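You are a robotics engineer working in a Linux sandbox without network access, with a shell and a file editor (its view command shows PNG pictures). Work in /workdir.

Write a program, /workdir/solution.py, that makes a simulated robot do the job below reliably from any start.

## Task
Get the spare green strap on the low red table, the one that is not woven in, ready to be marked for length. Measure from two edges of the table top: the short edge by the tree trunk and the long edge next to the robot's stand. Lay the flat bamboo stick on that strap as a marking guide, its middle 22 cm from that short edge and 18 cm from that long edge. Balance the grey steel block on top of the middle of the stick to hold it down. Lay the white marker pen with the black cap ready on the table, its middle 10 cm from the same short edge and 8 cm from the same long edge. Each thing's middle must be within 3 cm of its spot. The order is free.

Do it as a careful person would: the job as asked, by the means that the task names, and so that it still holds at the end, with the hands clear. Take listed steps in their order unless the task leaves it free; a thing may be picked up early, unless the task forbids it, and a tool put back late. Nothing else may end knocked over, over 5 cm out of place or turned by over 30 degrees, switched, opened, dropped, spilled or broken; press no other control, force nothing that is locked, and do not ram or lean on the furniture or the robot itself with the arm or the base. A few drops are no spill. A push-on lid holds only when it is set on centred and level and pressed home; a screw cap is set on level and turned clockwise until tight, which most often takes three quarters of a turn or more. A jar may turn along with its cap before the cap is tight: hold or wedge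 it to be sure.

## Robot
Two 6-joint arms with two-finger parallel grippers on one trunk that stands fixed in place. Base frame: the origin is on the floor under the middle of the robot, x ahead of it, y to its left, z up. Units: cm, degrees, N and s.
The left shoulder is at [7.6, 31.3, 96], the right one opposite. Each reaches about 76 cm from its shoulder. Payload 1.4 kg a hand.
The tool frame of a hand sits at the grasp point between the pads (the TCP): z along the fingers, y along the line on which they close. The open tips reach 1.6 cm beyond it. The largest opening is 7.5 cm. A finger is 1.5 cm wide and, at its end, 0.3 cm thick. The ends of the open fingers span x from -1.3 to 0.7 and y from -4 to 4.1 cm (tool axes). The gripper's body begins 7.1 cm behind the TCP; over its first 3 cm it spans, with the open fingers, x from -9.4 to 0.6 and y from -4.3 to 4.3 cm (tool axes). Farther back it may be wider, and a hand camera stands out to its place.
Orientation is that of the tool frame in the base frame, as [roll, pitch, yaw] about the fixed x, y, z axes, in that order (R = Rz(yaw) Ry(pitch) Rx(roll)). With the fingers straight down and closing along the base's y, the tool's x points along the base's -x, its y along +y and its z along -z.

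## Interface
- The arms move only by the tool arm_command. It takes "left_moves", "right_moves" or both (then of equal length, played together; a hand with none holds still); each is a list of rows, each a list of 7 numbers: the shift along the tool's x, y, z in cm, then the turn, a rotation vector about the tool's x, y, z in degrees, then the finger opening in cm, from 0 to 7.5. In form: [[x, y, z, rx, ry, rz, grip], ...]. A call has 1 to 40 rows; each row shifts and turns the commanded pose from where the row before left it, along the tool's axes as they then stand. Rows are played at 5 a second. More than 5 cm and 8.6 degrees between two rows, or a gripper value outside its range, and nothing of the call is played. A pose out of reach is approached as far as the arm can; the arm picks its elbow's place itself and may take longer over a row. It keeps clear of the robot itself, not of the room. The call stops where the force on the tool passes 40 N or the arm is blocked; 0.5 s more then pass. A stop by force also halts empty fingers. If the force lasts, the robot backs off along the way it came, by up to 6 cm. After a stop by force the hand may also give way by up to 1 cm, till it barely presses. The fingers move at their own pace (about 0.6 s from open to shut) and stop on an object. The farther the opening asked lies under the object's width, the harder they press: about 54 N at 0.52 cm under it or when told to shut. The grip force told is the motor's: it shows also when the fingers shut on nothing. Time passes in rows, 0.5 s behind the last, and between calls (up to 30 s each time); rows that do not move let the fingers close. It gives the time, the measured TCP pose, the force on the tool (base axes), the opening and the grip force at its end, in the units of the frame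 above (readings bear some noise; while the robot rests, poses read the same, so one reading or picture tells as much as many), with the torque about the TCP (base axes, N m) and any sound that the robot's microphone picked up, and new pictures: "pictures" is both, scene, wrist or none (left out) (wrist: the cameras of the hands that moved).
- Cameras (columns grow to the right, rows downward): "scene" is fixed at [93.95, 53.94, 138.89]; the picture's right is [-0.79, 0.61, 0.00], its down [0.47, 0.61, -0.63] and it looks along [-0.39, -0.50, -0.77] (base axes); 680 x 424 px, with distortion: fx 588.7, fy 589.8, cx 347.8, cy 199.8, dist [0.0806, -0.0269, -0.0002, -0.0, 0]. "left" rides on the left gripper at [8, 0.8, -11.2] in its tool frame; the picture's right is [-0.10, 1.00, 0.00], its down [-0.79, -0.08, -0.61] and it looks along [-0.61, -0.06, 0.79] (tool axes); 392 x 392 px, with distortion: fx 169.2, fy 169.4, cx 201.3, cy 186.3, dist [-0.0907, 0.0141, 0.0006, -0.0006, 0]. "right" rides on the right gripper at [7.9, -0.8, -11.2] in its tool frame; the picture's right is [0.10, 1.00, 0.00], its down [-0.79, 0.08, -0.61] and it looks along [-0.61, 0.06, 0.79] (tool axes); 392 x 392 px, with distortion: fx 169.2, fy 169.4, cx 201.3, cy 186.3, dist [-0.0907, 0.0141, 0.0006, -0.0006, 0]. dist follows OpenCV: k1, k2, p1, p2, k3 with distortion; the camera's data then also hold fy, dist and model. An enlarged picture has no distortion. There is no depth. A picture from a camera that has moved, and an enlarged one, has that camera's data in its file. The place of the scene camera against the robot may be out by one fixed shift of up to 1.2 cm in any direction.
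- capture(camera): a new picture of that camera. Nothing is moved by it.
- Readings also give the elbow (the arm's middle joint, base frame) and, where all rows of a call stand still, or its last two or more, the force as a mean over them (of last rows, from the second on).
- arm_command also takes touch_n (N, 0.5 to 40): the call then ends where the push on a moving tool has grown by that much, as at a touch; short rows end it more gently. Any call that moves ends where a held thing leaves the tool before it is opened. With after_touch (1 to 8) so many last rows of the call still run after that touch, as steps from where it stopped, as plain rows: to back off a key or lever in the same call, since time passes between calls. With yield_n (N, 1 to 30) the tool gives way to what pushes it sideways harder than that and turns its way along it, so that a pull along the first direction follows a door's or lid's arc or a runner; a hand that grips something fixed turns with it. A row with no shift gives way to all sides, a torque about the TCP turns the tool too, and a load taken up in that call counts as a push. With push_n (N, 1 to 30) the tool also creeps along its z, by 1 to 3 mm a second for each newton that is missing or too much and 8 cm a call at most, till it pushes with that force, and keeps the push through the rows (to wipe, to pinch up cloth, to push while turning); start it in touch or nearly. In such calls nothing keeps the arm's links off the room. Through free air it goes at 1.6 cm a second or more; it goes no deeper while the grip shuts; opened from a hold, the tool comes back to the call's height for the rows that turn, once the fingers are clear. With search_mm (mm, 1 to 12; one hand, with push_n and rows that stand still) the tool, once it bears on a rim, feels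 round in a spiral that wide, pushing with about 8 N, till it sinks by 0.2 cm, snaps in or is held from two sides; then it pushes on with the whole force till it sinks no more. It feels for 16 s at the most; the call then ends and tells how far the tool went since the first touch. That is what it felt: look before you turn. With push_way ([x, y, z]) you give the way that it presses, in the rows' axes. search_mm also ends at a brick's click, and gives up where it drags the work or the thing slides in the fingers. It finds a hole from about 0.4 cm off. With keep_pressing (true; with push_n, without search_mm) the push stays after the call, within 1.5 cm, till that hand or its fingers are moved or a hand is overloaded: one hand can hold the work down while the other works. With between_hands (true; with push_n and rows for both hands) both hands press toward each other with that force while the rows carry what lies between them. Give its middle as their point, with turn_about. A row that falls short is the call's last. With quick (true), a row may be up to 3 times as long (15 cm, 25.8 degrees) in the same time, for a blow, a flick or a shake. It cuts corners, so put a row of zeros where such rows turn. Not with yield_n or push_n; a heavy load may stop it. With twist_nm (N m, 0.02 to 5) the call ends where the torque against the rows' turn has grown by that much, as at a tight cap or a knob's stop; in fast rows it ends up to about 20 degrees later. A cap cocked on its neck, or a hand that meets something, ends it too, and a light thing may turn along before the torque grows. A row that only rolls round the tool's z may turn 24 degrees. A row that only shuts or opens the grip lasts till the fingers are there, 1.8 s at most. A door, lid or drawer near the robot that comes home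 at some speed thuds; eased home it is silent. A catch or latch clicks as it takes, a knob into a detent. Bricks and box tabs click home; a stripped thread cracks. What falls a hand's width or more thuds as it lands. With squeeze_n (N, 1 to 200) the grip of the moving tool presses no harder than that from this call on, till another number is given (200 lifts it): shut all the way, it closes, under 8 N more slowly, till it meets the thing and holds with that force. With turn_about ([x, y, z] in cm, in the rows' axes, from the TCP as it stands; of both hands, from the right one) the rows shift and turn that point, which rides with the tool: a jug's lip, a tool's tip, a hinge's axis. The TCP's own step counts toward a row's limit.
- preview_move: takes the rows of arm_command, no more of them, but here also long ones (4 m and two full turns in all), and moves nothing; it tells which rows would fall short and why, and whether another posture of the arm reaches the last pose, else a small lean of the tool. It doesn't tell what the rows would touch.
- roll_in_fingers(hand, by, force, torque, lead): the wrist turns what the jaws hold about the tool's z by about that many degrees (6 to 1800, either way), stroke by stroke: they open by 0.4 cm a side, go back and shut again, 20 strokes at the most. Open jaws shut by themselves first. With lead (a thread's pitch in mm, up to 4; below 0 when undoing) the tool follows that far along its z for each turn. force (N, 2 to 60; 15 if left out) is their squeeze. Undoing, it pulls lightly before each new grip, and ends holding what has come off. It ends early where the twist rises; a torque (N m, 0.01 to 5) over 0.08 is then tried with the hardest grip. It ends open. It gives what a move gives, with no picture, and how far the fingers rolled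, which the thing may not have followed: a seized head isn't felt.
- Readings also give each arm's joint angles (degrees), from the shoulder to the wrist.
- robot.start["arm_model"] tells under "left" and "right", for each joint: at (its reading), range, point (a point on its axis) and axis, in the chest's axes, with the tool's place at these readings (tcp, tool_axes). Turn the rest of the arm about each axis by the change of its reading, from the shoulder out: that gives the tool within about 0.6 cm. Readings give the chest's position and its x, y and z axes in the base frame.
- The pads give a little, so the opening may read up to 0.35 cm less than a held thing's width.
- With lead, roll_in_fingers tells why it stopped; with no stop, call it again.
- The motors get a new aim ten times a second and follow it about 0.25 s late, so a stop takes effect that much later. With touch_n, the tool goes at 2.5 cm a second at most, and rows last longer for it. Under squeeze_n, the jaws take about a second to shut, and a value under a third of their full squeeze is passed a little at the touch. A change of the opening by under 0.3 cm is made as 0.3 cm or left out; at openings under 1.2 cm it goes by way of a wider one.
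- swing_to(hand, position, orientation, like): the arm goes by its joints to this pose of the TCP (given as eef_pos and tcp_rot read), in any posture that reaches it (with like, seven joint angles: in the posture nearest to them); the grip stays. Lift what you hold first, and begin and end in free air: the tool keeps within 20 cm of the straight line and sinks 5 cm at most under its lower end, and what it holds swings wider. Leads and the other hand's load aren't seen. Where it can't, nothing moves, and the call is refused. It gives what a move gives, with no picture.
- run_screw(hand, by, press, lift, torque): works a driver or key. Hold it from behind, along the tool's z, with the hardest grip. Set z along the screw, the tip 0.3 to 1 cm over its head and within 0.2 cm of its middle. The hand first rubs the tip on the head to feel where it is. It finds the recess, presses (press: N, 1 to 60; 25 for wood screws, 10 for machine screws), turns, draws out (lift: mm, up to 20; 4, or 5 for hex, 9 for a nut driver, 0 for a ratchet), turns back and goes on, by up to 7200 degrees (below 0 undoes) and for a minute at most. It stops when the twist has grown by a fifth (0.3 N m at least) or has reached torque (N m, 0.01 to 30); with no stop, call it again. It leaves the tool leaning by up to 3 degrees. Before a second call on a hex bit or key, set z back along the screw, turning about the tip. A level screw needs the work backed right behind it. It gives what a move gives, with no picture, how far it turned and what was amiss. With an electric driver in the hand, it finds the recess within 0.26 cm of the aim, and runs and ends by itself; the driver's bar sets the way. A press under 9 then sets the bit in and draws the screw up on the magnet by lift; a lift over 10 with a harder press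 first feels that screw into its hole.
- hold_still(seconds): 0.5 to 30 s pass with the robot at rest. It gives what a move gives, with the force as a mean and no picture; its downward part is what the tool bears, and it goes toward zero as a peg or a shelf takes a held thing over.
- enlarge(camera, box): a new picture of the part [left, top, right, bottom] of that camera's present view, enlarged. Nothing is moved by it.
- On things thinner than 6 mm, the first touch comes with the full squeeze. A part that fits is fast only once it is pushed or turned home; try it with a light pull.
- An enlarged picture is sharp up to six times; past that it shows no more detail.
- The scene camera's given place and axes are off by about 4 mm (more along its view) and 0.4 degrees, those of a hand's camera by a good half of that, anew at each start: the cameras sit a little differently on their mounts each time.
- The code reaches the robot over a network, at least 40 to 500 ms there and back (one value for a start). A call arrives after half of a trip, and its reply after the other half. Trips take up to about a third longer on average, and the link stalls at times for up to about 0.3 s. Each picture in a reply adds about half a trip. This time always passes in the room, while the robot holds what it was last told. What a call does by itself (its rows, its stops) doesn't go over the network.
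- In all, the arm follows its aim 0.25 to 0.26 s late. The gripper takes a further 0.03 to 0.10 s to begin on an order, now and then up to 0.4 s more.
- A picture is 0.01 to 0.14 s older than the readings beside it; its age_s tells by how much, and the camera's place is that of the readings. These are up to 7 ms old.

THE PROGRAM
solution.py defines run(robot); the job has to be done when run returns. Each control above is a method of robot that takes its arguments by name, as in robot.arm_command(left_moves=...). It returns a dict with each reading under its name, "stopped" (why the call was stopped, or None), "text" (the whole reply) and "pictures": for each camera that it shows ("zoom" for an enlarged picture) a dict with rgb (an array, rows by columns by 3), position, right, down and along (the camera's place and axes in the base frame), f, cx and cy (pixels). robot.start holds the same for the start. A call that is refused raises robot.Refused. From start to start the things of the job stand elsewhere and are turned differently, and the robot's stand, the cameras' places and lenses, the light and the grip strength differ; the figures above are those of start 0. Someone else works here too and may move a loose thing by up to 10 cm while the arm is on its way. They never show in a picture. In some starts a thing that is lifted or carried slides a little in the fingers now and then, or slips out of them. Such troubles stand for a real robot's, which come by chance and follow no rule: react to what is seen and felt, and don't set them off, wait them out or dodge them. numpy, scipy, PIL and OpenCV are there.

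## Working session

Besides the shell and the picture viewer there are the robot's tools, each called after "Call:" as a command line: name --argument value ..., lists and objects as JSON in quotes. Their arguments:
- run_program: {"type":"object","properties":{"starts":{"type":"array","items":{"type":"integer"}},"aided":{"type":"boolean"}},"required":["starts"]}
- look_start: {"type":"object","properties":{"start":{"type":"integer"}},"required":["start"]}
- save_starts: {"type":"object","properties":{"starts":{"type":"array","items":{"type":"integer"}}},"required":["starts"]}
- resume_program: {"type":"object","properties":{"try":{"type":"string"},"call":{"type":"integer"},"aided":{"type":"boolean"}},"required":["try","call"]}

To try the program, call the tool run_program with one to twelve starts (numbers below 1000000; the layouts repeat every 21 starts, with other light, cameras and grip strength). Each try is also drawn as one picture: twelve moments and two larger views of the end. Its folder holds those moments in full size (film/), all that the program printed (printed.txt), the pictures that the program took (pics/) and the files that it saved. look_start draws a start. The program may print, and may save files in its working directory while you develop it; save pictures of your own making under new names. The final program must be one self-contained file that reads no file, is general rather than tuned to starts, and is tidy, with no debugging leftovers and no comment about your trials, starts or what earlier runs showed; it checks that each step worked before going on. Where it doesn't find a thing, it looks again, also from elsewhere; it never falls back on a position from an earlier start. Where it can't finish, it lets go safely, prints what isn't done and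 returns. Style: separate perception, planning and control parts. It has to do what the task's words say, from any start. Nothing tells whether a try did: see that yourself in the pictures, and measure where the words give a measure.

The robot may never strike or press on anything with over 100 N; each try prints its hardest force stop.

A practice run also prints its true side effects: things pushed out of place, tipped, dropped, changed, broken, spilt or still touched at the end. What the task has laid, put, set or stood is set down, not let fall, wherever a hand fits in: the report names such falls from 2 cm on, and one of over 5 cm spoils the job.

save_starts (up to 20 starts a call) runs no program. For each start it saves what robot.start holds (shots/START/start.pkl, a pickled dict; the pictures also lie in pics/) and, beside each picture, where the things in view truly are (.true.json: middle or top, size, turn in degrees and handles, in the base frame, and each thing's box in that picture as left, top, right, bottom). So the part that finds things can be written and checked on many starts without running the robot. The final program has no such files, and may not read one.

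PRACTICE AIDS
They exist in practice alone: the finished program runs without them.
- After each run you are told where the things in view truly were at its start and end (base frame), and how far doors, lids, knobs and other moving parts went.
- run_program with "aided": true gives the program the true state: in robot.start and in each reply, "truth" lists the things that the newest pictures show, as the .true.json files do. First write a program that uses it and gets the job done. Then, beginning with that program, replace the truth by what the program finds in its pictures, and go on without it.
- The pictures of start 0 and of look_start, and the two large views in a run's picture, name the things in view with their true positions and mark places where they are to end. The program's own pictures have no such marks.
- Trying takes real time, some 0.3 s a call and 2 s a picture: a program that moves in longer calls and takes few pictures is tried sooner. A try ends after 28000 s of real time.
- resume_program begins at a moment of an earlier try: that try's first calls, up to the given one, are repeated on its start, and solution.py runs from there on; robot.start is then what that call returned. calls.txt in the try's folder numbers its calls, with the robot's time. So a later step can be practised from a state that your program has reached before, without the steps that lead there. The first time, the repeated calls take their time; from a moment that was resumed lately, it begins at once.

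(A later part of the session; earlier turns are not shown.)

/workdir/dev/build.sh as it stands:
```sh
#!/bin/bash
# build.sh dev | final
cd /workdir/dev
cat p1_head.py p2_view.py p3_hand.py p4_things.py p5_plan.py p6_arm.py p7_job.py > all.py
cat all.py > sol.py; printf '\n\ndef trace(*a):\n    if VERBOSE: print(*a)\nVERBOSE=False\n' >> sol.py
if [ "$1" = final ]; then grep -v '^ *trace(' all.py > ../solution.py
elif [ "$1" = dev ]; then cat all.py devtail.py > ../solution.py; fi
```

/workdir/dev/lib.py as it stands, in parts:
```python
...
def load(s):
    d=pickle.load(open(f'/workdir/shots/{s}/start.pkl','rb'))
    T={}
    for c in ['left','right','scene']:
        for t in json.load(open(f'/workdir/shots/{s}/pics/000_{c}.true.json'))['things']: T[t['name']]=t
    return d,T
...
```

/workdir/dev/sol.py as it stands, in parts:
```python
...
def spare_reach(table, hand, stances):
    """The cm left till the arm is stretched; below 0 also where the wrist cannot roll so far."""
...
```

```bash
cd /workdir/dev; cat p6_arm.py
```

```text
# ------------------------------------------------------------------ control

STIFFNESS = (80.0, 74.0, 1.0, 80.0, 10.0, 10.0, 10.0)        # of the joints, N m a radian
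WIDE_OPEN = 7.5


class Interrupted(Exception):
    """A step did not go as planned; the table has to be looked at anew."""


class Stuck(Exception):
    """The job cannot go on."""


def read_pose(reply, hand):
    return pose(Rotation.from_euler("xyz", reply[hand + "_tcp_rot"], degrees=True).as_matrix(), reply[hand + "_eef_pos"])


class Arm:
    """One arm, steered in true stances over the table.

    The motors are told aim plus boost, where boost makes up for the sag under a load.
    The reading trails the aim.  error is the truth less the reading, as last seen by the hand's camera."""

    def __init__(self, robot, hand):
        self.robot, self.hand = robot, hand
        self.reply = robot.start
        self.mount = np.linalg.inv(read_pose(robot.start, hand)) @ camera_pose(robot.start["pictures"][hand])
        self.table = np.eye(4)
        self.aim = self.reading
        self.boost, self.error = np.zeros(6), np.zeros(6)
        self.weight = 0.0
        self.opening = WIDE_OPEN
        self.located = self.astray = False

    def refer_to(self, table):
        self.aim = pose_stance(np.linalg.inv(table) @ self.table @ stance_pose(self.aim))
        self.table = table

    @property
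    def reading(self):
        return pose_stance(np.linalg.inv(self.table) @ read_pose(self.reply, self.hand))

    @property
    def stance(self):
        return self.reading + self.error

    @property
    def width(self):
        return self.reply[self.hand + "_grip_width"]

    def needed_boost(self):
        """The change of aim that bends each joint's spring just enough to bear the weight in the hand."""
        start = self.robot.start
        model = start["arm_model"][self.hand]
        tool = read_pose(self.reply, self.hand)
        link, bends = pose(np.array(start["chest axes"]).T, start["chest position"]), []
        for axis, point, at, angle, stiffness in zip(model["axis"], model["point"], model["at"],
                                                     self.reply[self.hand + "_joint angles"], STIFFNESS):
            axis, point = link[:3, :3] @ axis, apply(link, point)
            torque = self.weight * np.cross(axis, tool[:3, 3] - point)[2] / 100
            bends.append((np.r_[0, 0, 0, axis * np.degrees(torque / stiffness)], point))
            link = nudged(link, np.r_[0, 0, 0, axis * (angle - at)], point)
        for bend, point in reversed(bends):
            tool = nudged(tool, bend, point)
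        return pose_stance(np.linalg.inv(self.table) @ tool) - self.reading

    def send(self, aims, opening=None, speed=3.0, rest=0, **options):
        """Lead the aim through these stances, starting and ending gently; speed is in cm a row."""
        boost = self.needed_boost()
        knots = np.array([self.aim + self.boost, *(aim + boost for aim in aims)])
        self.aim, self.boost = aims[-1], boost
        self.opening = self.opening if opening is None else opening
        rows = [[*step, float(self.opening)] for step in tool_steps(knots, speed) + [[0.0] * 6] * rest]
        for first in range(0, len(rows), 40):
            self.reply = self.robot.arm_command(**{self.hand + "_moves": rows[first:first + 40]}, **options)
            short = any("out of reach" in key for key in self.reply)
            trace("send", self, short)
            if short or self.reply["stopped"]:
                self.astray = True
                if np.linalg.norm((self.reading - self.aim)[:3]) > 1.6:
                    self.aim = self.reading
            if self.reply["stopped"]:
                raise Interrupted(self.reply["stopped"])
            if short:
                return

    def go(self, *stances, opening=None, speed=3.0):
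        """Travel through true stances, as near as the soft joints come unaided."""
        self.send([stance - self.error for stance in stances], opening, speed)

    def restate_aim(self):
        """After a call that ended early the motors' aim is not known exactly: set it anew, in free air."""
        if self.astray:
            self.astray = False
            tool = self.table @ stance_pose(self.aim)
            self.reply = self.robot.swing_to(
                hand=self.hand, position=tool[:3, 3].tolist(), like=list(self.reply[self.hand + "_joint angles"]),
                orientation=Rotation.from_matrix(tool[:3, :3]).as_euler("xyz", degrees=True).tolist())
            trace("send", self, "RESTATED")

    def shift(self, change, opening=None, speed=1.5):
        self.send([self.aim + change], opening, speed)

    def approach(self, stance, opening=None, speed=1.5):
        """Move the aim by what the tool lacks of the stance, which makes up for friction."""
        self.shift(stance - self.stance, opening, speed)

    def rise(self, height, speed=1.5):
        """Go straight up after coming down.  The aim first crosses the band in which friction holds the joints."""
        lag = self.reading - self.aim
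        across = self.aim + 2 * lag * min(1.0, 1.2 / (np.linalg.norm(lag[:3]) + 1e-6)) * (lag[2] > 0)
        self.send([across, across + height * UP], speed=speed)

    def line_up(self, stance, slack):
        """Approach the stance till the tool is within slack of it across the heading."""
        for _ in range(4):
            if abs((stance - self.stance)[:2] @ direction(stance[3] + 90)) < slack:
                return
            self.approach(stance)

    def grip(self, opening, rest=4, **options):
        self.send([self.aim], opening, rest=rest, **options)

    def bear(self, weight):
        """Take up a weight, or hand it over to what lies below, without moving the tool."""
        self.weight = weight
        self.send([self.aim], speed=1.2)

    def write_off_load(self):
        """A weight that has left the hand lets the arm spring up to where the motors are told to be."""
        if self.weight:
            self.aim, self.boost, self.weight = self.reading, np.zeros(6), 0.0

    def look(self, landmarks=None, things=()):
        """The hand camera's view of the table top, and whether the camera could be located in it.

        Where it could, the error is renewed.  The things are those that may hide the landmarks."""
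        view = View(self.robot.capture(camera=self.hand)["pictures"][self.hand])
        read = pose_stance(np.linalg.inv(self.table) @ view.pose @ np.linalg.inv(self.mount))
        tool = stance_pose(read + self.error)
        view.pose = tool @ self.mount
        view = view.without([apply(tool, part) for part in hand_parts(self.width)])
        spread = np.array([0.8, 0.8, 0.6, 2.0, 2.0, 2.0] if self.located else [1.3, 1.3, 1.3, 3.5, 3.5, 3.5])
        camera, quality = settle_view(view.without([thing.corners(0.2) for thing in things]), landmarks, tool[:3, 3], spread)
        if quality > LEAST_FIT:
            view.pose, self.located = camera, True
            self.error = pose_stance(camera @ np.linalg.inv(self.mount)) - read
        trace("look", self, quality, view)
        return view.over_table(), quality > LEAST_FIT


def tool_steps(knots, speed):
    """Shifts and turns, each in the tool's axes, that lead smoothly through the stances."""
    legs = np.diff(knots, axis=0)
    length = np.r_[0, np.cumsum(np.maximum(np.linalg.norm(legs[:, :3], axis=1) / speed,
                                           np.abs(legs[:, 3:]).sum(axis=1) / min(2.4 * speed, 7.5)) + 1e-6)]
    count = int(np.ceil(length[-1])) + (2 if length[-1] > 1 else 0)
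    pace = np.cumsum(np.minimum(np.minimum(np.arange(1, count + 1), np.arange(count, 0, -1)), 2))
    stances = np.array([np.interp(np.r_[0, pace] * length[-1] / pace[-1], length, part) for part in knots.T]).T
    steps = [np.linalg.inv(stance_pose(before)) @ stance_pose(after) for before, after in zip(stances, stances[1:])]
    return [[*step[:3, 3].tolist(), *turn_vector(step[:3, :3]).tolist()] for step in steps]
```

```bash
cd /workdir/dev; cat p7_job.py devtail.py lib.py
```

```text
# ------------------------------------------------------------------ the job

PARKED = {"left": (30.0, 35.0, 78.0), "right": (30.0, -35.0, 78.0)}         # in the base frame
LOOKOUTS = [{"left": (-15, 19, 23, 0, 10, 0), "right": (-15, -15, 23, 0, 10, 0)},
            {"left": (-12, 24, 18, -30, 10, 0), "right": (-12, -22, 18, 30, 10, 0)},
            {"left": (-19, 8, 26, 15, 0, 0), "right": (-19, -20, 26, 0, 0, 0)}]
WEIGHT = {"stick": 0.0, "block": 9.2, "pen": 0.0}
SQUEEZE = {"stick": 30.0, "block": 200.0, "pen": 30.0}
HELD_WIDTH = {"stick": (1.3, 2.6), "block": (3.4, 4.5), "pen": (1.2, 2.3)}
RELEASE_OPENING = {"stick": 5.4, "block": WIDE_OPEN, "pen": 5.0}
# How far over its goal a thing is led before the arm relaxes: the block then sinks by itself,
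# the pen is to touch so that it does not roll, and the fingertips are to stay off the strap.
RELEASE_HEIGHT = {"stick": 0.25, "block": 0.3, "pen": -0.3}
MOST_MOVES, FUSSY_MOVES = 18, 8
TASKS = {"stick": "the bamboo stick does not lie at its spot on the spare strap",
         "block": "the steel block is not balanced on the stick", "pen": "the marker pen does not lie at its spot"}


class Job:
    """Looks the table over, makes the move that is most needed, and so on till nothing is left to do."""

    def __init__(self, robot):
        self.robot = robot
        self.arms = {hand: Arm(robot, hand) for hand in HANDS}
        self.table = self.layout = self.load = None
        self.undone = list(TASKS)

    def work(self):
        self.locate_table()
        for count in range(MOST_MOVES + 1):
            try:
                self.survey()
                self.undone = undone(self.layout, strict=count < FUSSY_MOVES)
                trace("layout", self.layout, self.undone)
                if not self.undone or count == MOST_MOVES:
                    return
                self.perform(self.choose_move())
            except (Interrupted, self.robot.Refused) as reason:
                print(f"Looking again: {reason}")

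    def locate_table(self):
        table, quality = find_table(self.robot.start["pictures"]["scene"])
        for _ in range(2):
            if quality < LEAST_FIT:
                for arm in self.arms.values():
                    self.park(arm)
                table, quality = find_table(self.robot.capture(camera="scene")["pictures"]["scene"])
        if quality < LEAST_FIT / 2:
            raise Stuck("the red table is not to be seen")
        self.table = table
        for arm in self.arms.values():
            arm.refer_to(table)

    def park(self, arm):
        arm.go(np.r_[apply(np.linalg.inv(arm.table), PARKED[arm.hand]), 0.0, 10.0, 0.0])

    def survey(self):
        """Look the table over with both hands' cameras, from further lookouts if something is not seen."""
        views, found = [], "table"
        for lookouts in LOOKOUTS:
            for arm in sorted(self.arms.values(), key=lambda arm: abs(arm.stance[1])):
                arm.go(np.array(lookouts[arm.hand], float), opening=WIDE_OPEN)
                arm.restate_aim()
            views += [view for view, located in (arm.look() for arm in self.arms.values()) if located]
            found = read_layout(views, self.layout) if views else found
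            if isinstance(found, Layout):
                self.layout = found
                return
        raise Stuck(f"the {found} is not to be seen")

    def choose_move(self):
        planner = Planner(self.table, self.layout.straps)
        for name in self.undone:
            if name != "block" or "stick" not in self.undone:
                move = next_move(planner, self.layout, name)
                trace("move", move)
                if move:
                    return move
        raise Stuck("what is left to move is out of reach")

    def perform(self, move):
        arm = self.arms[move.hand]
        for other in self.arms.values():
            if other is not arm:
                self.park(other)
        try:
            self.take(arm, move)
            origin = self.load
            if not self.bring(arm, move.goal, move.give.heading):
                self.bring(arm, origin.thing, origin.stance[3])
                raise Interrupted("the stick is not where it was")
        finally:
            self.let_go(arm, move.thing.name)

    def look(self, arm):
        things = self.layout.others(self.load.thing.name) + [self.load.at(arm.stance)] if self.load else self.layout.others()
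        return arm.look(self.layout.landmarks, things)[0]

    def take(self, arm, move):
        """Come down on the thing, looking at it twice on the way, and pinch it."""
        thing, name = move.thing, move.thing.name
        stance = move.take.stance(thing)
        arm.go(stance + 13.0 * UP, stance + 5.5 * UP)
        for height in (SIZE[name][2] + 1.2, 0.9):
            thing = find_again(self.look(arm), thing)
            if thing is None:
                raise Interrupted(f"the {name} is not where it was")
            stance = move.take.stance(thing)
            arm.approach(stance + height * UP, OPENING[name])
        arm.approach(stance - 0.2 * (name == "stick") * UP)
        trace("truth", "before grip", thing)
        if arm.stance[2] > stance[2] + 0.9:
            raise Interrupted(f"the fingers did not get down beside the {name}")
        arm.grip(0.0, rest=6, squeeze_n=SQUEEZE[name])
        if not self.holds(arm, name):
            raise Interrupted(f"the fingers did not shut on the {name}")
        stance = arm.stance
        ahead = direction(stance[3])
        self.load = Load(Thing(name, stance[:2] + ahead * ((thing.xy - stance[:2]) @ ahead), stance[3], thing.foot), stance)
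        arm.bear(WEIGHT[name])
        trace("truth", "gripped", self.load.at(arm.stance))

    @staticmethod
    def holds(arm, name):
        least, most = HELD_WIDTH[name]
        return arm.opening == 0.0 and least < arm.width < most

    def bring(self, arm, goal, heading):
        """Carry the load to the goal and set it down; False if the stick that it is to lie on is not there."""
        name = goal.name
        start = np.r_[arm.stance[:4], self.load.stance[4:]]
        route = carry_route(self.table, arm.hand, self.load, start, self.load.stance_for(goal, heading), self.layout.others(name))
        arm.rise(max(route[0][2] - start[2] - 1.0, 0.0))
        for stance in route:
            arm.go(stance, speed=2.0)
            if not self.holds(arm, name):
                raise Interrupted(f"the {name} slipped out of the fingers")
        stacking = name == "block" and lies_on(goal, self.layout.stick)
        for height in (1.6, 0.8):
            view = self.look(arm)
            expected = self.load.at(arm.stance)
            held, quality = fit_thing(view, expected, yaw_spread=0.3, foot_spread=0.5)
            trace("truth", "held", held, quality, expected)
            if quality > LEAST_FIT:
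                self.load = self.load.nudged(np.clip(expected.local(held.xy)[1], -0.5, 0.5))
            if stacking:
                stick, quality = fit_thing(view.without([expected.corners(0.2), held.corners(0.2)]), self.layout.stick, yaw_spread=1.0)
                trace("support", stick, quality)
                if quality > LEAST_FIT:
                    goal = replace(goal, xy=stick.xy, yaw=stick.yaw)
                elif height > 1:
                    return False
            stance = self.load.stance_for(goal, heading)
            arm.approach(stance + height * UP)
        arm.line_up(stance + 0.8 * UP, slack=0.15 if goal.foot > 0.05 else 0.6)
        trace("truth", "over", self.load.at(arm.stance), goal)
        self.set_down(arm, stance)
        return True

    def set_down(self, arm, stance):
        arm.approach(stance + RELEASE_HEIGHT[self.load.thing.name] * UP, speed=0.7)
        arm.bear(0.0)
        trace("truth", "down", self.load.at(arm.stance))
        self.load = None

    def let_go(self, arm, name):
        """Set down what is still held, open the fingers and rise."""
        try:
            if self.load and self.holds(arm, name):
                self.set_down(arm, arm.stance - self.load.at(arm.stance).foot * UP)
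        finally:
            self.load = None
            arm.write_off_load()
            arm.grip(max(RELEASE_OPENING[name], arm.opening))
            trace("truth", "opened")
            arm.rise(2.0)
            arm.shift(9.0 * UP, speed=2.5)
            trace("truth", "risen")


def run(robot):
    job = Job(robot)
    try:
        job.work()
    except (Stuck, Interrupted, robot.Refused) as reason:
        print(f"Stopped: {reason}")
    for name in job.undone:
        print(f"Not done: {TASKS[name]}.")
    if not job.undone:
        print("Done: the stick lies on the spare strap, the block is balanced on it and the pen lies ready.")


# ---- development only
import pickle as _pickle
np.set_printoptions(precision=2, suppress=True, linewidth=250)
_out = open('out.txt', 'w'); _log = []; _G = {}
_NAMES = {'stick': 'bamboo packing stick', 'block': 'steel weight', 'pen': 'marker pen'}
def _fmt(a):
    if isinstance(a, Thing): return f"{a.name}({a.xy[0]:.2f},{a.xy[1]:.2f} y{a.yaw:.1f} f{a.foot:.2f})"
    if isinstance(a, (float, np.floating)): return f"{a:.2f}"
    if isinstance(a, tuple): return "[" + " ".join(map(_fmt, a)) + "]"
    if isinstance(a, Layout): return " ".join(map(_fmt, (a.stick, a.block, a.pen, a.strap)))
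    if isinstance(a, Grip): return f"h{a.heading:.0f} o{a.offset:.1f} t{a.tilt:.0f} l{a.lean:.0f}"
    if isinstance(a, Move): return f"{a.hand} {_fmt(a.thing)} {_fmt(a.take)} -> {_fmt(a.goal)} {_fmt(a.give)} cost {a.cost:.1f}"
    return str(a)
def _truth():
    robot = _G['robot']
    if 'truth' not in robot.start: return ''
    tt = [t for t in robot.start['truth'] if t['name'] == 'red table top'][0]
    Fi = np.linalg.inv(pose(turn([0, 0, tt['yaw'] - 90]), tt['top'])); o = []
    for t in robot.capture(camera='scene')['truth']:
        for k, n in _NAMES.items():
            if t['name'] == n:
                c = apply(Fi, t['centre']); o.append(f"{k[0]}({c[0]:.1f},{c[1]:.1f} y{t['yaw']+2:.0f} f{c[2]-SIZE[k][2]/2:.2f} t{t['tilt']})")
        if 'spare' in t['name']:
            c = apply(Fi, t['corners'])[:, :2]; a, b = c[np.argmin(c[:, 0])], c[np.argmax(c[:, 0])]
            o.append(f"strap({a[0]:.1f},{a[1]:.1f} {b[0]:.1f},{b[1]:.1f})")
    return '\n      TRUE ' + ' '.join(o)
def trace(tag, *a):
    if tag == 'send':
        arm, short = a; r = arm.reply; _G['t'] = r['time_s']
        line = f"  send {arm.hand[0]} {arm.stance} lag {arm.reading - arm.aim} w{arm.width:.2f} F{np.round(r[arm.hand + '_ft_force'])}" + (f" SHORT {short}" if short else "") + (f" STOP {r['stopped'][:150]}" if r['stopped'] else "")
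        _log.append(('send', arm.hand, arm.aim + arm.boost, arm.weight, arm.table, {k: v for k, v in r.items() if k.startswith(arm.hand)}))
    elif tag == 'look':
        arm, q, v = a; _G['n'] = _G.get('n', 0) + 1
        line = f"  look#{_G['n']} {arm.hand[0]} q{q:.2f} err {arm.error}"
        _log.append(('look', arm.hand, _G['n'], dict(rgb=v.rgb, focal=v.focal, centre=v.centre, lens=v.lens, pose=v.pose, clear=v.clear), arm.stance, arm.width))
    else:
        line = f"{tag} " + " ".join(map(_fmt, a))
        if tag == 'layout': line = f"[{_G.get('t', 0):.0f}s] " + line; _log.append(('layout', {k: (vars(v) if not isinstance(v, np.ndarray) else v.astype(np.float16)) for k, v in vars(a[0]).items()}))
        if tag in ('truth', 'layout'): line += _truth()
    print(line, file=_out, flush=True)
_run = run
def run(robot):
    _G['robot'] = robot
    try: _run(robot)
    finally: _pickle.dump(_log, open('log.pkl', 'wb'))
import pickle, json, numpy as np, cv2
np.set_printoptions(precision=2,suppress=True,linewidth=200)
def load(s):
    d=pickle.load(open(f'/workdir/shots/{s}/start.pkl','rb'))
    T={}
    for c in ['left','right','scene']:
        for t in json.load(open(f'/workdir/shots/{s}/pics/000_{c}.true.json'))['things']: T[t['name']]=t
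    return d,T
def proj(p,X):
    R=np.array([p['right'],p['down'],p['along']]); c=(X-p['position'])@R.T
    x=c[...,0]/c[...,2]; y=c[...,1]/c[...,2]
    k=p.get('dist',np.zeros(5)); r2=x*x+y*y; g=1+k[0]*r2+k[1]*r2*r2
    xd=x*g+2*k[2]*x*y+k[3]*(r2+2*x*x); yd=y*g+k[2]*(r2+2*y*y)+2*k[3]*x*y
    return np.stack([p['f']*xd+p['cx'],p.get('fy',p['f'])*yd+p['cy']],-1)
def grid(ims,n):
    while len(ims)%n: ims=ims+[np.zeros_like(ims[0])]
    return np.vstack([np.hstack(ims[i:i+n]) for i in range(0,len(ims),n)])
import sol
from scipy.spatial.transform import Rotation
def read(r,h): return sol.pose(Rotation.from_euler('xyz',r[h+'_tcp_rot'],degrees=True).as_matrix(),r[h+'_eef_pos'])
NAMES={'stick':'bamboo packing stick','block':'steel weight','pen':'marker pen'}
def truth_things(T,F):
    Fi=np.linalg.inv(F); out={}
    for k,n in NAMES.items():
        if n in T:
            t=T[n]; out[k]=sol.Thing(k,sol.apply(Fi,t['centre'])[:2],t['yaw']-sol.bearing(F[:2,0]))
    return out
def handview(r,h,F):
    v=sol.View(r['pictures'][h]); Fi=np.linalg.inv(F); v.pose=Fi@v.pose; tool=Fi@read(r,h)
    for part in sol.hand_parts(r[h+'_grip_width']): v.hide(sol.apply(tool,part))
    return v,tool
def draw(v,edges,extra=()):
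    im=v.rgb[:,:,::-1].copy(); im[v.clear==0]=im[v.clear==0]*0.7+np.array([70,0,0])
    for p in v.project(edges.points):
        if abs(p).max()<1e4: cv2.circle(im,tuple(np.rint(p).astype(int)),0,(255,255,0),-1)
    for t in extra:
        P=v.project(t.corners()[[1,3,7,5]]); cv2.polylines(im,[np.rint(P*8).astype(np.int32)],True,(255,0,0),1,cv2.LINE_AA,3)
    return im
def logged(run):
    L=pickle.load(open(f'/workdir/runs/{run}/log.pkl','rb')); V={}
    for e in L:
        if e[0]=='look':
            v=sol.View.__new__(sol.View); v.__dict__.update(e[3]); v.colour=sol.colour_classes(v.rgb); v.stance=e[4]; v.hand=e[1]; V[e[2]]=v
    return L,V
def TH(n,x,y,yaw,f=0.): return sol.Thing(n,np.array([x,y],float),yaw,f)
def show(v,things,box=None,k=2):
    im=cv2.resize(v.rgb[:,:,::-1],None,fx=k,fy=k,interpolation=cv2.INTER_CUBIC); m=cv2.resize(v.clear,None,fx=k,fy=k,interpolation=0)
    im[m==0]=im[m==0]*0.7+np.array([70,0,0])
    for t in things:
        for p in v.project(sol.thing_edges(t,v.eye).moved(t.frame).points):
            if abs(p).max()<1e4: cv2.circle(im,tuple(np.rint((p+.5)*k-.5).astype(int)),1,(255,255,0) if t.name!='block' else (255,0,0),-1)
    return im if box is None else im[box[1]*k:box[3]*k,box[0]*k:box[2]*k]
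def ortho(v,z=0.1,box=(-24,24,-2,24),res=0.05):
    g=np.stack(np.meshgrid(np.arange(box[0],box[1],res),np.arange(box[3],box[2],-res)),-1)
    return cv2.remap(v.rgb[:,:,::-1],v.project(sol.at_height(g,z)).astype(np.float32),None,cv2.INTER_CUBIC)
```

```bash
cd /workdir; ls; ls runs; ls runs/009_start14; sed -n 1,200p runs/009_start14/out.txt | cut -c1-230 | head -150
```

```text
dev
pics
runs
shots
solution.py
start0
003_start1
004_start1
005_start1
006_start14
006_start29
006_start3
007_start2
008_start0
008_start2
009_start1
009_start13
009_start14
009_start4
calls.txt
film
film.png
log.pkl
out.txt
pics
printed.txt
solution.py
  send r [-15.19 -14.76  22.61  -0.06   9.3    0.  ] lag [-0.19  0.24 -0.39 -0.06 -0.7   0.  ] w7.51 F[ 4.  1. -2.]
  send l [-14.83  19.13  23.32  -0.05  10.2   -0.49] lag [ 0.17  0.13  0.32 -0.05  0.2  -0.49] w7.51 F[-6.  4.  1.]
  look#1 l q0.92 err [-0.26 -1.43  1.05  1.81  0.92 -0.39]
  look#2 r q0.93 err [-0.22 -0.32  0.66 -3.58 -0.25  2.31]
match block(-8.00,12.50 y90.0 f0.00) 0.95
match stick(7.20,26.50 y5.0 f0.00) 0.79
match pen(-1.60,-25.90 y95.0 f0.00) 0.81
strap 0.68 21.00 0.05
[5s] layout stick(7.38,26.26 y2.1 f0.00) block(-7.89,12.24 y92.0 f0.00) pen(-1.26,-26.18 y91.5 f0.00) strap(-4.02,9.55 y21.0 f0.00) ['stick', 'block', 'pen']
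      TRUE s(7.2,26.7 y182 f-0.05 t0) b(-7.6,12.5 y92 f0.05 t0) p(-0.9,-26.1 y92 f-0.00 t0) strap(-30.6,2.2 18.4,18.9)
move left block(-7.89,12.24 y92.0 f0.00) h-88 o0.0 t30 l8 -> block(-14.00,20.00 y60.0 f0.00) h60 o0.0 t30 l0 cost 6.5
  send r [-29.31 -25.1   25.53  -0.14   9.36  -0.06] lag [-0.02  0.11 -0.04 -0.14 -0.64 -0.06] w7.51 F[ 4. -0. -1.]
  send l [ -7.79  12.35   8.44 -87.72  29.55   7.96] lag [ 0.2  -0.24  0.42  0.24 -0.45 -0.04] w7.51 F[-9.  4.  6.]
  look#3 l q0.85 err [-0.47 -0.6   0.64  1.71  0.78  0.43]
again 0.97 [block(-7.87,12.37 y92.5 f0.00) 0.99] [block(-7.87,12.37 y92.4 f0.00) 0.99]
  send l [ -7.94  12.96   6.31 -87.88  29.9    8.48] lag [ 0.25  0.    0.52 -0.09 -0.55  0.44] w6.99 F[-5.  2.  4.]
  look#4 l q0.86 err [-0.43 -0.55  0.63  1.78  0.73  0.4 ]
again 0.97 [block(-7.88,12.35 y92.3 f0.00) 0.99] [block(-7.88,12.35 y92.3 f0.00) 0.99]
  send l [ -7.85  12.74   3.37 -87.51  30.24   8.33] lag [ 0.38  0.04  0.47  0.09 -0.31  0.77] w6.99 F[-7.  2.  4.]
  send l [ -8.11  12.65   2.41 -87.64  30.31   7.89] lag [ 0.27 -0.01  0.36  0.14 -0.    0.66] w6.99 F[-2.  1.  0.]
truth before grip block(-7.88,12.35 y92.3 f0.00)
      TRUE s(7.2,26.7 y182 f-0.05 t0) b(-7.6,12.5 y92 f0.05 t0) p(-0.9,-26.1 y92 f-0.00 t0) strap(-30.6,2.2 18.4,18.9)
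  send l [ -8.2   12.65   2.52 -87.24  30.25   7.02] lag [ 0.18  0.    0.47  0.54 -0.06 -0.21] w4.09 F[0. 1. 3.]
  send l [ -7.83  12.49   2.93 -87.33  30.78   7.42] lag [ 0.55 -0.17  0.88  0.45  0.47  0.19] w4.00 F[-6.  4. -4.]
truth gripped block(-7.81,12.17 y-87.3 f0.41)
      TRUE s(7.2,26.7 y182 f-0.05 t0) b(-7.4,12.5 y92 f0.25 t5) p(-0.9,-26.1 y92 f-0.00 t0) strap(-30.6,2.2 18.4,18.9)
  send l [ -7.38  12.38   4.57 -87.02  30.87   7.24] lag [-0.11  0.06 -0.83 -0.14 -0.38 -0.37] w4.00 F[  6.  -3. -14.]
  send l [ -8.2   12.75   4.72 -87.1   30.1    6.24] lag [-0.38  0.27 -0.8   0.23 -0.15 -0.78] w4.00 F[-6.  3. -7.]
  send l [ -9.18  13.78   4.76 -69.78  27.9    6.45] lag [-0.56  0.39 -0.76 -0.86 -2.35  0.31] w4.00 F[  6.  -3. -14.]
  send l [ -9.86  14.75   4.74 -51.3   27.42   6.93] lag [-0.45  0.46 -0.78 -0.81 -2.83  1.66] w4.00 F[  5.  -1. -13.]
  send l [-10.58  15.57   4.76 -32.73  28.12   6.88] lag [-0.37  0.37 -0.76 -0.64 -2.13  2.5 ] w4.00 F[  4.  -2. -14.]
  send l [-11.19  16.28   4.9  -13.96  29.5    6.27] lag [-0.2   0.18 -0.62 -0.29 -0.75  2.77] w4.00 F[  1.   0. -11.]
  send l [-12.08  17.11   4.9    4.54  30.34   5.01] lag [-0.29  0.1  -0.62 -0.21  0.09  2.37] w4.00 F[  4.  -2. -15.]
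  send l [-12.76  17.95   5.04  23.18  30.78   3.6 ] lag [-0.19  0.04 -0.48  0.01  0.54  1.84] w4.00 F[  2.   0. -13.]
  send l [-13.11  18.52   5.72  41.53  31.14   1.78] lag [ 0.26 -0.3   0.2  -0.05  0.89  0.9 ] w4.00 F[-2.  2. -8.]
  send l [-13.43  19.07   6.45  59.76  31.24  -0.72] lag [ 0.73 -0.65  0.93 -0.24  0.99 -0.72] w4.00 F[ 2. -1. -8.]
  look#5 l q0.80 err [-0.11 -1.14  0.59  1.14 -0.   -1.19]
truth held block(-12.97,19.32 y59.1 f3.49) 0.91 block(-12.94,18.76 y59.1 f3.88)
      TRUE s(7.2,26.7 y182 f-0.05 t0) b(-12.8,19.4 y-121 f3.65 t4) p(-0.9,-26.1 y92 f-0.00 t0) strap(-30.6,2.2 18.4,18.9)
  send l [-14.21  19.74   4.32  60.08  29.7   -0.32] lag [ 0.41 -0.48  1.13 -0.16  0.44 -1.05] w4.00 F[-2.  1. -5.]
  look#6 l q0.77 err [-0.05 -1.16  0.6   1.13  0.02 -1.2 ]
truth held block(-13.89,20.72 y60.1 f1.43) 0.91 block(-14.26,20.15 y60.1 f1.82)
      TRUE s(7.2,26.7 y182 f-0.05 t0) b(-13.8,20.6 y-120 f1.65 t2) p(-0.9,-26.1 y92 f-0.00 t0) strap(-30.6,2.2 18.4,18.9)
  send l [-14.2   19.8    2.87  59.91  29.83   0.44] lag [ 0.13 -0.26  0.69 -0.24  0.03 -0.6 ] w4.00 F[-9.  5. -2.]
truth over block(-14.28,20.22 y59.9 f0.36) block(-14.00,20.00 y60.0 f0.00)
      TRUE s(7.2,26.7 y182 f-0.05 t0) b(-13.8,20.7 y-120 f0.15 t2) p(-0.9,-26.1 y92 f-0.00 t0) strap(-30.6,2.2 18.4,18.9)
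  send l [-13.72  19.64   2.8   60.32  30.13   0.27] lag [ 0.33 -0.21  0.67  0.08 -0.09 -0.33] w4.00 F[-9.  6. -2.]
  send l [-13.86  19.48   2.68  60.07  30.03   0.53] lag [ 0.19 -0.36  0.55 -0.17 -0.19 -0.07] w4.00 F[ 0. -0.  2.]
truth down block(-13.94,19.90 y60.1 f0.17)
      TRUE s(7.2,26.7 y182 f-0.05 t0) b(-13.3,20.5 y-120 f0.05 t1) p(-0.9,-26.1 y92 f-0.00 t0) strap(-30.6,2.2 18.4,18.9)
  send l [-13.84  19.52   2.7   60.17  30.03   0.53] lag [ 0.21 -0.32  0.57 -0.07 -0.19 -0.07] w7.51 F[0. 0. 0.]
truth opened
      TRUE s(7.2,26.7 y182 f-0.05 t0) b(-13.3,20.5 y-120 f-0.05 t0) p(-0.9,-26.1 y92 f-0.00 t0) strap(-30.6,2.2 18.4,18.9)
  send l [-13.81  19.41   4.7   60.07  29.94   0.88] lag [-0.18  0.21 -0.57 -0.03  0.09  0.42] w7.51 F[ 3. -2. -4.]
  send l [-13.72  19.32  13.63  60.02  29.94   0.96] lag [-0.09  0.12 -0.64 -0.08  0.1   0.51] w7.51 F[ 5. -2. -3.]
truth risen
      TRUE s(7.2,26.7 y182 f-0.05 t0) b(-13.3,20.5 y-120 f-0.05 t0) p(-0.9,-26.1 y92 f-0.00 t0) strap(-30.6,2.2 18.4,18.9)
  send l [-15.29  19.01  22.33   0.23   9.42   0.37] lag [-0.29  0.01 -0.67  0.23 -0.58  0.37] w7.51 F[-1.  0. -1.]
  send r [-14.98 -15.14  23.31   0.2   10.26   0.34] lag [ 0.02 -0.14  0.31  0.2   0.26  0.34] w7.51 F[-4. -3.  1.]
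  look#7 l q0.92 err [-0.4  -1.54  0.87  1.55  1.01 -0.34]
  look#8 r q0.93 err [-0.24 -0.5   0.7  -3.8   0.02  2.41]
match block(-13.60,20.50 y60.0 f0.00) 0.98
match stick(7.20,26.50 y5.0 f0.00) 0.75
match pen(-1.60,-25.90 y95.0 f0.00) 0.80
strap 0.74 21.00 0.05
[66s] layout stick(7.32,26.29 y2.0 f0.00) block(-13.58,20.29 y60.0 f0.00) pen(-1.25,-26.31 y91.3 f0.00) strap(-4.02,9.55 y21.0 f0.00) ['stick', 'block', 'pen']
      TRUE s(7.2,26.7 y182 f-0.05 t0) b(-13.3,20.5 y-120 f-0.05 t0) p(-0.9,-26.1 y92 f-0.00 t0) strap(-30.6,2.2 18.4,18.9)
move left stick(7.32,26.29 y2.0 f0.00) h2 o-6.0 t40 l0 -> stick(-4.02,9.55 y21.0 f0.10) h21 o-6.0 t40 l0 cost 7.6
  send r [-29.3  -25.31  25.42  -0.28   9.63  -0.06] lag [-0.   -0.1  -0.15 -0.28 -0.37 -0.06] w7.51 F[ 3.  0. -1.]
  send l [ 0.82 25.77  7.52  1.95 39.71 -0.26] lag [-0.05 -0.29  0.47 -0.07 -0.29 -0.26] w7.51 F[-7.  1.  4.]
  look#9 l q0.87 err [-1.13 -0.98  1.19  1.1   0.89 -1.04]
again 0.85 [stick(6.99,26.68 y2.8 f-0.00) 1.00] [stick(6.99,26.69 y2.2 f0.00) 1.00]
  send l [ 1.05 26.29  3.62  2.42 40.79 -0.12] lag [ 0.45 -0.37  0.64 -0.41  0.5  -0.38] w4.99 F[ 0. -1.  0.]
  look#10 l q0.84 err [-0.91 -0.69  1.09  0.95  0.49 -1.13]
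again 0.82 [stick(7.19,26.71 y2.6 f-0.00) 1.00] [stick(7.18,26.70 y2.1 f-0.00) 0.96]
  send l [ 0.62 26.86  2.21  2.74 39.6   0.03] lag [ 0.32  0.07  0.41 -0.25  0.1  -0.35] w4.99 F[-12.   3.   9.]
  send l [ 1.16 26.32  2.05  2.74 40.51  0.48] lag [ 0.74 -0.04  1.11 -0.09  0.61  0.13] w4.99 F[-15.   4.  14.]
truth before grip stick(7.19,26.71 y2.6 f-0.00)
      TRUE s(7.2,26.7 y182 f-0.05 t0) b(-13.3,20.5 y-120 f-0.05 t0) p(-0.9,-26.1 y92 f-0.00 t0) strap(-30.7,2.2 18.4,18.9)
  send l [ 1.31 26.29  2.07  2.92 40.91  0.32] lag [ 0.89 -0.06  1.13  0.09  1.01 -0.03] w2.00 F[-6.  1.  6.]
  send l [ 1.31 26.29  2.07  2.92 40.91  0.32] lag [ 0.89 -0.06  1.13  0.09  1.01 -0.03] w2.00 F[-6.  1.  5.]
truth gripped stick(7.19,26.59 y2.9 f-0.00)
      TRUE s(7.2,26.8 y182 f0.05 t0) b(-13.3,20.5 y-120 f-0.05 t0) p(-0.9,-26.1 y92 f-0.00 t0) strap(-30.7,2.2 18.4,18.9)
  send l [ 1.29 26.38  3.95  2.9  40.41  0.56] lag [-0.61  0.13 -0.88 -0.08 -1.17  0.26] w2.00 F[ 9. -2. -7.]
  send l [ 0.57 26.49  3.96  2.81 39.92  0.72] lag [-0.74  0.2  -1.11 -0.11 -0.99  0.41] w2.00 F[ 3. -0. -6.]
  send l [-1.96 22.02  4.12  7.32 39.81  0.49] lag [-0.56  0.44 -0.95 -0.12 -1.1   0.26] w2.00 F[ 8. -3. -7.]
  send l [-4.64 17.31  4.12 11.6  40.21  0.56] lag [-0.53  0.44 -0.95 -0.37 -0.69  0.4 ] w2.00 F[ 0.  0. -2.]
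  send l [-6.52 12.01  5.49 16.17 40.99 -0.45] lag [ 0.3  -0.14  0.42 -0.31  0.09 -0.53] w2.00 F[-5.  5.  4.]
  send l [-9.26  7.41  5.5  20.84 40.7  -0.37] lag [ 0.26 -0.02  0.43 -0.16 -0.21 -0.37] w2.00 F[-6.  6.  4.]
  look#11 l q0.70 err [-0.04 -0.62  0.4   2.11  0.31 -1.3 ]
truth held stick(-3.02,10.00 y22.0 f2.80) 0.98 stick(-2.92,9.69 y22.0 f2.74)
      TRUE s(-3.4,9.6 y-160 f2.95 t1) b(-13.3,20.5 y-120 f-0.05 t0) p(-0.9,-26.1 y92 f-0.00 t0) strap(-30.7,2.2 18.4,18.9)
  send l [-9.15  6.83  3.98 21.1  40.92 -0.31] lag [ 0.51 -0.32  0.64 -0.07 -0.2  -0.68] w2.00 F[ 3. -3. -2.]
  look#12 l q0.61 err [ 0.16 -0.59  0.4   2.09  0.17 -1.29]
truth held stick(-2.91,9.42 y21.0 f1.61) 0.96 stick(-3.57,9.29 y21.1 f1.91)
      TRUE s(-4.2,8.9 y-161 f2.05 t1) b(-13.3,20.5 y-120 f-0.05 t0) p(-0.9,-26.1 y92 f-0.00 t0) strap(-30.7,2.2 18.4,18.9)
  send l [-9.61  7.45  2.8  21.17 40.78  0.15] lag [ 0.33 -0.1   0.47  0.1  -0.32 -0.52] w2.00 F[ 2. -1.  0.]
  send l [-9.47  7.34  2.8  21.2  40.78  0.08] lag [ 0.31  0.    0.29  0.3  -0.45 -0.45] w2.00 F[-5.  6.  4.]
truth over stick(-4.05,9.67 y21.2 f0.73) stick(-4.02,9.55 y21.0 f0.10)
      TRUE s(-4.7,9.2 y-161 f0.95 t0) b(-13.3,20.5 y-120 f-0.05 t0) p(-0.9,-26.1 y92 f-0.00 t0) strap(-30.7,2.2 18.4,18.9)
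  send l [-9.4   7.13  2.4  20.72 41.17 -0.38] lag [ 0.34 -0.1   0.27  0.02 -0.18 -0.83] w2.00 F[ 5. -4. -4.]
  send l [-9.45  7.18  2.35 20.78 41.17 -0.31] lag [ 0.3  -0.05  0.22  0.09 -0.18 -0.76] w2.00 F[ 1. -1. -0.]
truth down stick(-4.01,9.47 y20.8 f0.28)
      TRUE s(-4.6,9.1 y-161 f0.55 t0) b(-13.3,20.5 y-120 f-0.05 t0) p(-0.9,-26.1 y92 f-0.00 t0) strap(-30.7,2.2 18.4,18.9)
  send l [-9.44  7.17  2.35 20.78 41.17 -0.31] lag [ 0.3  -0.06  0.22  0.09 -0.18 -0.76] w5.39 F[ 1. -1.  1.]
truth opened
      TRUE s(-4.6,9.1 y-161 f0.05 t0) b(-13.3,20.5 y-120 f-0.05 t0) p(-0.9,-26.1 y92 f-0.00 t0) strap(-30.7,2.2 18.4,18.9)
  send l [-9.61  7.59  3.67 20.9  40.68  0.08] lag [-0.47  0.49 -0.9   0.03 -0.31  1.14] w5.39 F[ 8. -7. -8.]
  send l [-9.22  7.23 12.75 20.72 40.97 -0.61] lag [-0.07  0.12 -0.82 -0.15 -0.02  0.46] w5.39 F[ 6. -6. -5.]
truth risen
      TRUE s(-4.6,9.1 y-161 f0.05 t0) b(-13.3,20.5 y-120 f-0.05 t0) p(-0.9,-26.1 y92 f-0.00 t0) strap(-30.7,2.2 18.4,18.9)
  send l [-15.34  19.11  22.22   0.13   9.37   0.59] lag [-0.34  0.11 -0.78  0.13 -0.63  0.59] w7.51 F[ 4. -2. -3.]
  send r [-14.92 -15.14  23.17   0.12  10.53   0.14] lag [ 0.08 -0.14  0.17  0.12  0.53  0.14] w7.51 F[-4. -2.  2.]
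  look#13 l q0.89 err [-0.44 -1.45  0.71  1.53  1.09 -0.42]
  look#14 r q0.93 err [-0.29 -0.56  0.71 -3.78  0.15  2.4 ]
match block(-13.60,20.50 y60.0 f0.00) 0.99
match stick(-5.20,8.90 y20.0 f0.00) 0.83
match pen(-1.60,-25.90 y95.0 f0.00) 0.80
strap 0.78 21.00 0.15
[113s] layout stick(-4.85,8.86 y18.5 f0.10) block(-13.63,20.35 y60.1 f-0.00) pen(-1.24,-26.23 y91.3 f0.00) strap(-4.05,9.64 y21.0 f0.00) ['block', 'pen']
      TRUE s(-4.6,9.1 y-161 f0.05 t0) b(-13.3,20.5 y-120 f-0.05 t0) p(-0.9,-26.1 y92 f-0.00 t0) strap(-30.7,2.2 18.4,18.9)
move right block(-13.63,20.35 y60.1 f-0.00) h60 o0.0 t40 l0 -> block(-4.85,8.86 y18.5 f0.80) h18 o0.0 t40 l0 cost 0.8
  send l [-31.43  44.58  25.4    0.09   9.69   0.37] lag [ 0.11 -0.18 -0.17  0.09 -0.31  0.37] w7.51 F[ 5. -1. -3.]
  send r [-13.74  19.65   8.01  59.45  39.79   0.09] lag [ 0.11 -0.3   0.36 -0.65 -0.21  0.09] w7.51 F[-5. -4.  4.]
  look#15 r q0.79 err [-0.47 -1.42  0.32 -3.52  0.44  3.4 ]
again 0.95 [block(-13.77,20.52 y58.9 f-0.00) 0.85] [block(-13.77,20.52 y58.9 f-0.00) 0.85]
  send r [-13.67  20.46   6.07  59.64  40.83  -0.11] lag [ 0.45  0.01  0.58  0.13  0.62 -0.02] w6.99 F[-6. -6.  5.]
  look#16 r q0.76 err [-0.4  -1.75  0.18 -3.2   1.21  3.91]
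again 0.94 [block(-13.91,20.10 y58.2 f-0.00) 0.70] [block(-13.91,20.10 y58.2 f-0.00) 0.70]
  send r [-14.18  19.84   2.99  58.19  39.81   0.07] lag [0.42 0.14 0.52 0.13 0.43 0.05] w6.99 F[-4. -4.  4.]
  send r [-14.39  19.63   2.02  58.21  39.41   0.05] lag [ 0.18  0.05  0.4   0.15 -0.15  0.11] w6.99 F[-3. -4.  4.]
truth before grip block(-13.91,20.10 y58.2 f-0.00)
      TRUE s(-4.6,9.1 y-161 f0.05 t0) b(-13.3,20.5 y-120 f-0.05 t0) p(-0.9,-26.1 y92 f-0.00 t0) strap(-30.7,2.2 18.4,18.9)
  send r [-14.33  19.65   2.06  58.14  39.62  -0.02] lag [0.24 0.07 0.44 0.08 0.05 0.04] w4.00 F[-1. -3.  3.]
  send r [-13.95  19.77   2.38  57.81  40.06  -0.62] lag [ 0.61  0.2   0.76 -0.25  0.49 -0.56] w4.00 F[-2. -3. -7.]
truth gripped block(-13.63,20.28 y57.8 f0.32)
      TRUE s(-4.6,9.1 y-161 f0.05 t0) b(-13.2,20.6 y-120 f0.05 t1) p(-0.9,-26.1 y92 f-0.00 t0) strap(-30.7,2.2 18.4,18.9)
  send r [-13.47  19.84   3.78  57.55  39.77  -0.87] lag [-0.12 -0.13 -1.04 -0.01 -0.77  0.31] w4.00 F[ 10.  11. -20.]
  send r [-14.12  19.38   4.22  57.73  38.74  -0.54] lag [-0.17 -0.4  -0.84 -0.07 -0.87 -0.52] w4.00 F[  6.   6. -16.]
  send r [-11.83  16.07   4.05  45.89  38.05  -2.19] lag [-0.72 -0.   -1.01  1.2  -1.56 -2.18] w4.00 F[  2.   2. -12.]
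  send r [-10.95  11.31   2.33  33.08  34.12  -2.23] lag [-2.69 -1.07 -2.73  1.5  -5.49 -2.23] w3.97 F[-0.  0. -3.] STOP stopped in row 6 (right hand): the arm was blocked; the commanded pose is now the measured one
  send r [-10.77  11.26   2.19  33.11  34.04  -0.8 ] lag [ 0.18 -0.04 -0.17  0.03 -0.09  1.43] w4.00 F[-6. -3.  3.]
  send r [-11.08  11.21   1.95  33.13  33.79   0.28] lag [-0.13 -0.09 -0.41  0.05 -0.34  2.51] w4.00 F[-1. -0.  8.]
truth down block(-10.57,11.54 y33.1 f-0.11)
      TRUE s(-4.6,9.1 y-161 f0.05 t0) b(-9.8,12.4 y-146 f0.05 t0) p(-0.9,-26.1 y92 f-0.00 t0) strap(-30.7,2.2 18.4,18.9)
  send r [-10.97  10.4    1.63  32.77  32.91  -0.27] lag [-0.02 -0.9  -0.73 -0.31 -1.22  1.97] w7.48 F[ 2. -1.  7.]
truth opened
      TRUE s(-3.8,7.8 y-150 f0.05 t0) b(-9.8,12.4 y-146 f-0.05 t0) p(-0.9,-26.1 y92 f-0.00 t0) strap(-28.6,-2.6 17.5,20.9)
  send r [-11.56   9.95   1.73  32.34  32.6   -0.19] lag [-0.61 -1.36 -2.63 -0.74 -1.52  2.04] w7.48 F[ 5.  2. -2.]
  send r [-13.2    8.55   8.57  33.15  26.7   -0.7 ] lag [-2.25 -2.75 -4.79  0.07 -7.42  1.53] w7.48 F[ 7.  4. -7.]
```

View /workdir/start0/pics/000_scene.png

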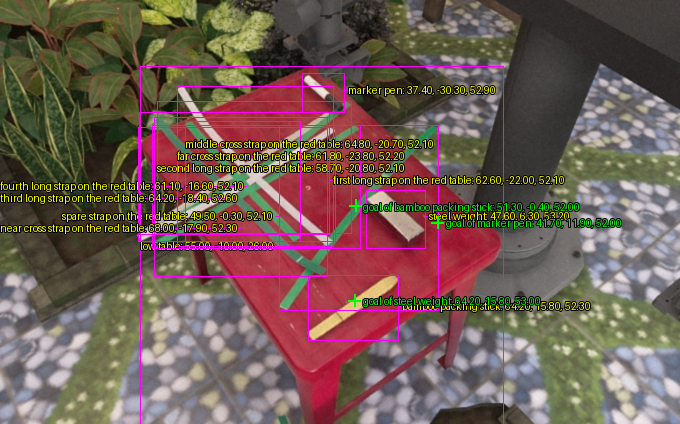

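```bash
cd /workdir/dev; ./build.sh none; python - <<'E'
import pickle, numpy as np
np.set_printoptions(precision=1,suppress=True,linewidth=200)
import lib, sol
L=pickle.load(open('/workdir/runs/009_start14/log.pkl','rb'))
d,T=lib.load(14)
print(d['arm_model']['right']['range'])
S=[e for e in L if e[0]=='send' and e[1]=='right']
for e in S[:24]:
    r=e[5]; print(e[2], e[3], np.array(r['right_joint angles']), np.array(r['right_elbow']), np.array(r['right_eef_pos']), np.array(r['right_ft_force']), np.round(sol.spare_reach(e[4],'right',e[2]),1))
E
sed -n 95,104p /workdir/runs/009_start14/calls.txt | cut -c1-400
```

```text
[[-148.0, 173.0], [-88.0, 118.0], [0.0, 0.0], [2.0, 175.0], [-88.0, 88.0], [2.0, 178.0], [-118.0, 118.0]]
[-15. -15.  23.   0.  10.   0.] 0.0 [  7.   42.3   0.  101.   27.5  91.5   8.8] [ 25.6  -27.59 115.52] [ 44.44 -25.01  75.04] [ 3.9  0.8 -2.1] 14.3
[-29.07 -24.89  24.92   3.58  10.25  -2.31] 0.0 [ -8.5  15.6   0.  139.7  14.9  90.6 -10.3] [ 15.   -31.3  121.39] [ 30.22 -34.58  77.3 ] [ 3.5 -0.5 -1.4] 28.3
[-14.78 -14.68  22.34   3.58  10.25  -2.31] 0.0 [  7.8  42.1   0.  101.1  26.5  93.    5.5] [ 25.49 -27.32 115.6 ] [ 44.87 -25.09  75.08] [-4.5 -2.6  0.8] 14.1
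[-29.06 -24.7   24.87   3.8    9.98  -2.41] 0.0 [ -8.4  15.9   0.  139.8  14.4  90.7 -10.4] [ 15.1 -31.3 121.4] [ 30.25 -34.61  77.15] [ 3.1  0.  -1.4] 28.3
[-14.76 -14.5   22.3    3.8    9.98  -2.41] 0.0 [  8.2  42.7   0.  100.6  26.5  93.3   5.7] [ 25.71 -27.19 115.4 ] [ 44.95 -24.91  74.9 ] [-4.1 -1.7  1.6] 14.0
[-13.56  20.52   6.94  63.88  39.85  -2.4 ] 0.0 [ 42.2  82.9   0.   66.7  -8.2  79.6 -16.4] [ 26.89 -10.99  99.18] [47.3   9.89 59.73] [-4.7 -3.7  4.2] 5.2
[-13.65  21.86   5.16  63.03  39.77  -3.49] 0.0 [ 43.7  88.4   0.   58.9  -7.1  81.3 -15.8] [ 26.51 -10.4   96.71] [47.6  11.54 58.17] [-5.6 -5.5  5.1] 3.9
[-14.19  21.45   2.29  61.26  38.17  -3.89] 0.0 [ 44.4  94.    0.   53.2  -5.5  83.5 -14.2] [ 26.23 -10.19  94.1 ] [47.02 11.27 55.24] [-3.6 -4.4  3.7] 3.0
[-14.16  21.33   1.44  61.26  38.35  -3.96] 0.0 [ 44.4  95.8   0.   51.8  -5.6  83.7 -14.3] [ 26.19 -10.19  93.3 ] [46.8  11.07 54.27] [-3.2 -3.5  4.1] 2.8
[-14.16  21.33   1.44  61.26  38.35  -3.96] 0.0 [ 44.4  95.8   0.   51.8  -5.8  83.7 -14.3] [ 26.19 -10.19  93.3 ] [46.86 11.09 54.31] [-1.4 -2.7  3. ] 2.8
[-10.03  25.77   8.12  60.49  50.06  -6.9 ] 9.2 [ 44.4  95.5   0.   51.8  -6.   84.2 -14.3] [ 26.21 -10.19  93.51] [47.24 11.2  54.63] [-2.4 -3.2 -6.7] 2.6
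[-8.77 26.16 11.45 59.81 51.22 -8.07] 9.2 [ 44.2  93.3   0.   52.8  -4.5  84.5 -14.5] [ 26.3 -10.2  94.5] [47.73 11.25 56.03] [  9.9  10.9 -19.7] 2.8
[-9.42 25.87 11.75 59.98 50.32 -6.93] 9.2 [ 44.3  91.    0.   56.3  -4.7  84.5 -14.4] [ 26.31 -10.19  95.51] [47.06 10.81 56.47] [  6.5   6.4 -15.8] 3.3
[-6.67 22.1  11.46 46.98 49.96 -6.82] 9.2 [42.  90.   0.  59.2 -6.5 91.7 -7.8] [ 27.1  -11.    95.99] [49.24  7.43 56.3 ] [  1.7   2.4 -12.1] 3.8
[-3.55 18.05 11.29 33.26 50.08 -5.34] 9.2 [38.8 90.9  0.  60.1 -3.7 97.6  0.4] [ 28.11 -12.2   95.6 ] [49.97  2.64 54.58] [-0.2  0.5 -3.1] 3.7
[-6.17 16.44  7.68 34.78 43.32 -6.1 ] 9.2 [38.2 91.3  0.  59.5 -3.4 95.9  0.6] [ 28.29 -12.38  95.41] [50.15  2.59 54.44] [-6.4 -2.6  2.6] 3.8
[-10.55  13.06   2.18  36.28  32.91  -6.14] 0.0 [38.  91.4  0.  59.7 -3.5 95.   1. ] [ 28.42 -12.49  95.4 ] [49.84  2.55 54.2 ] [-1.  -0.4  7.8] 4.1
[-10.55  13.06   2.18  36.28  32.91  -6.14] 0.0 [37.4 91.6  0.  59.7 -2.9 95.3  0.6] [ 28.5  -12.81  95.21] [49.92  1.74 53.88] [ 1.5 -1.4  7.2] 4.1
[-10.55  13.06   4.18  36.28  32.91  -6.14] 0.0 [37.4 90.1  0.  63.2 -4.5 95.4  1. ] [ 28.6  -12.7   95.98] [49.32  1.3  53.98] [ 5.1  2.4 -2.1] 4.9
[-10.55  13.06  13.18  36.28  32.91  -6.14] 0.0 [37.4 75.6  0.  74.4  4.7 95.4  0.7] [ 27.89 -13.21 102.62] [47.63 -0.04 60.82] [ 6.8  4.1 -7.2] 7.4
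[-14.6  -13.25  22.82   3.2    8.79  -3.91] 0.0 [ 9.3 51.2  0.  92.5 35.9 96.9  7.1] [ 28.3  -26.3  112.48] [ 43.46 -25.32  72.34] [ 2.1 -0.1 -1.4] 12.9
[-14.6  -13.25  22.82   3.2    8.79  -3.91] 0.0 [10.3 44.9  0.  96.3 31.1 95.3  8. ] [ 26.3  -26.31 114.72] [ 45.09 -23.86  74.96] [ 1.  -0.4 -0.9] 12.9
[-6.44  6.64  6.85 32.81 29.51 -2.48] 0.0 [29.1 81.   0.  65.8  3.1 91.4 -2.4] [ 30.5  -16.4  100.11] [54.19 -3.9  59.98] [-2.3 -1.2  3.8] 5.1
[-6.81  7.52  2.56 33.   29.05 -3.14] 0.0 [30.3 90.5  0.  56.3  3.4 92.1 -2.3] [ 30.48 -15.72  95.8 ] [53.87 -3.   55.53] [-3.5 -3.2  2.3] 3.3
95 135.7 s capture
96 137.4 s arm_command
97 138.2 s arm_command
98 139.8 s arm_command
99 142.2 s arm_command
100 143.6 s arm_command
101 146.1 s arm_command
102 146.2 s capture
103 148.1 s arm_command
104 148.2 s capture
```

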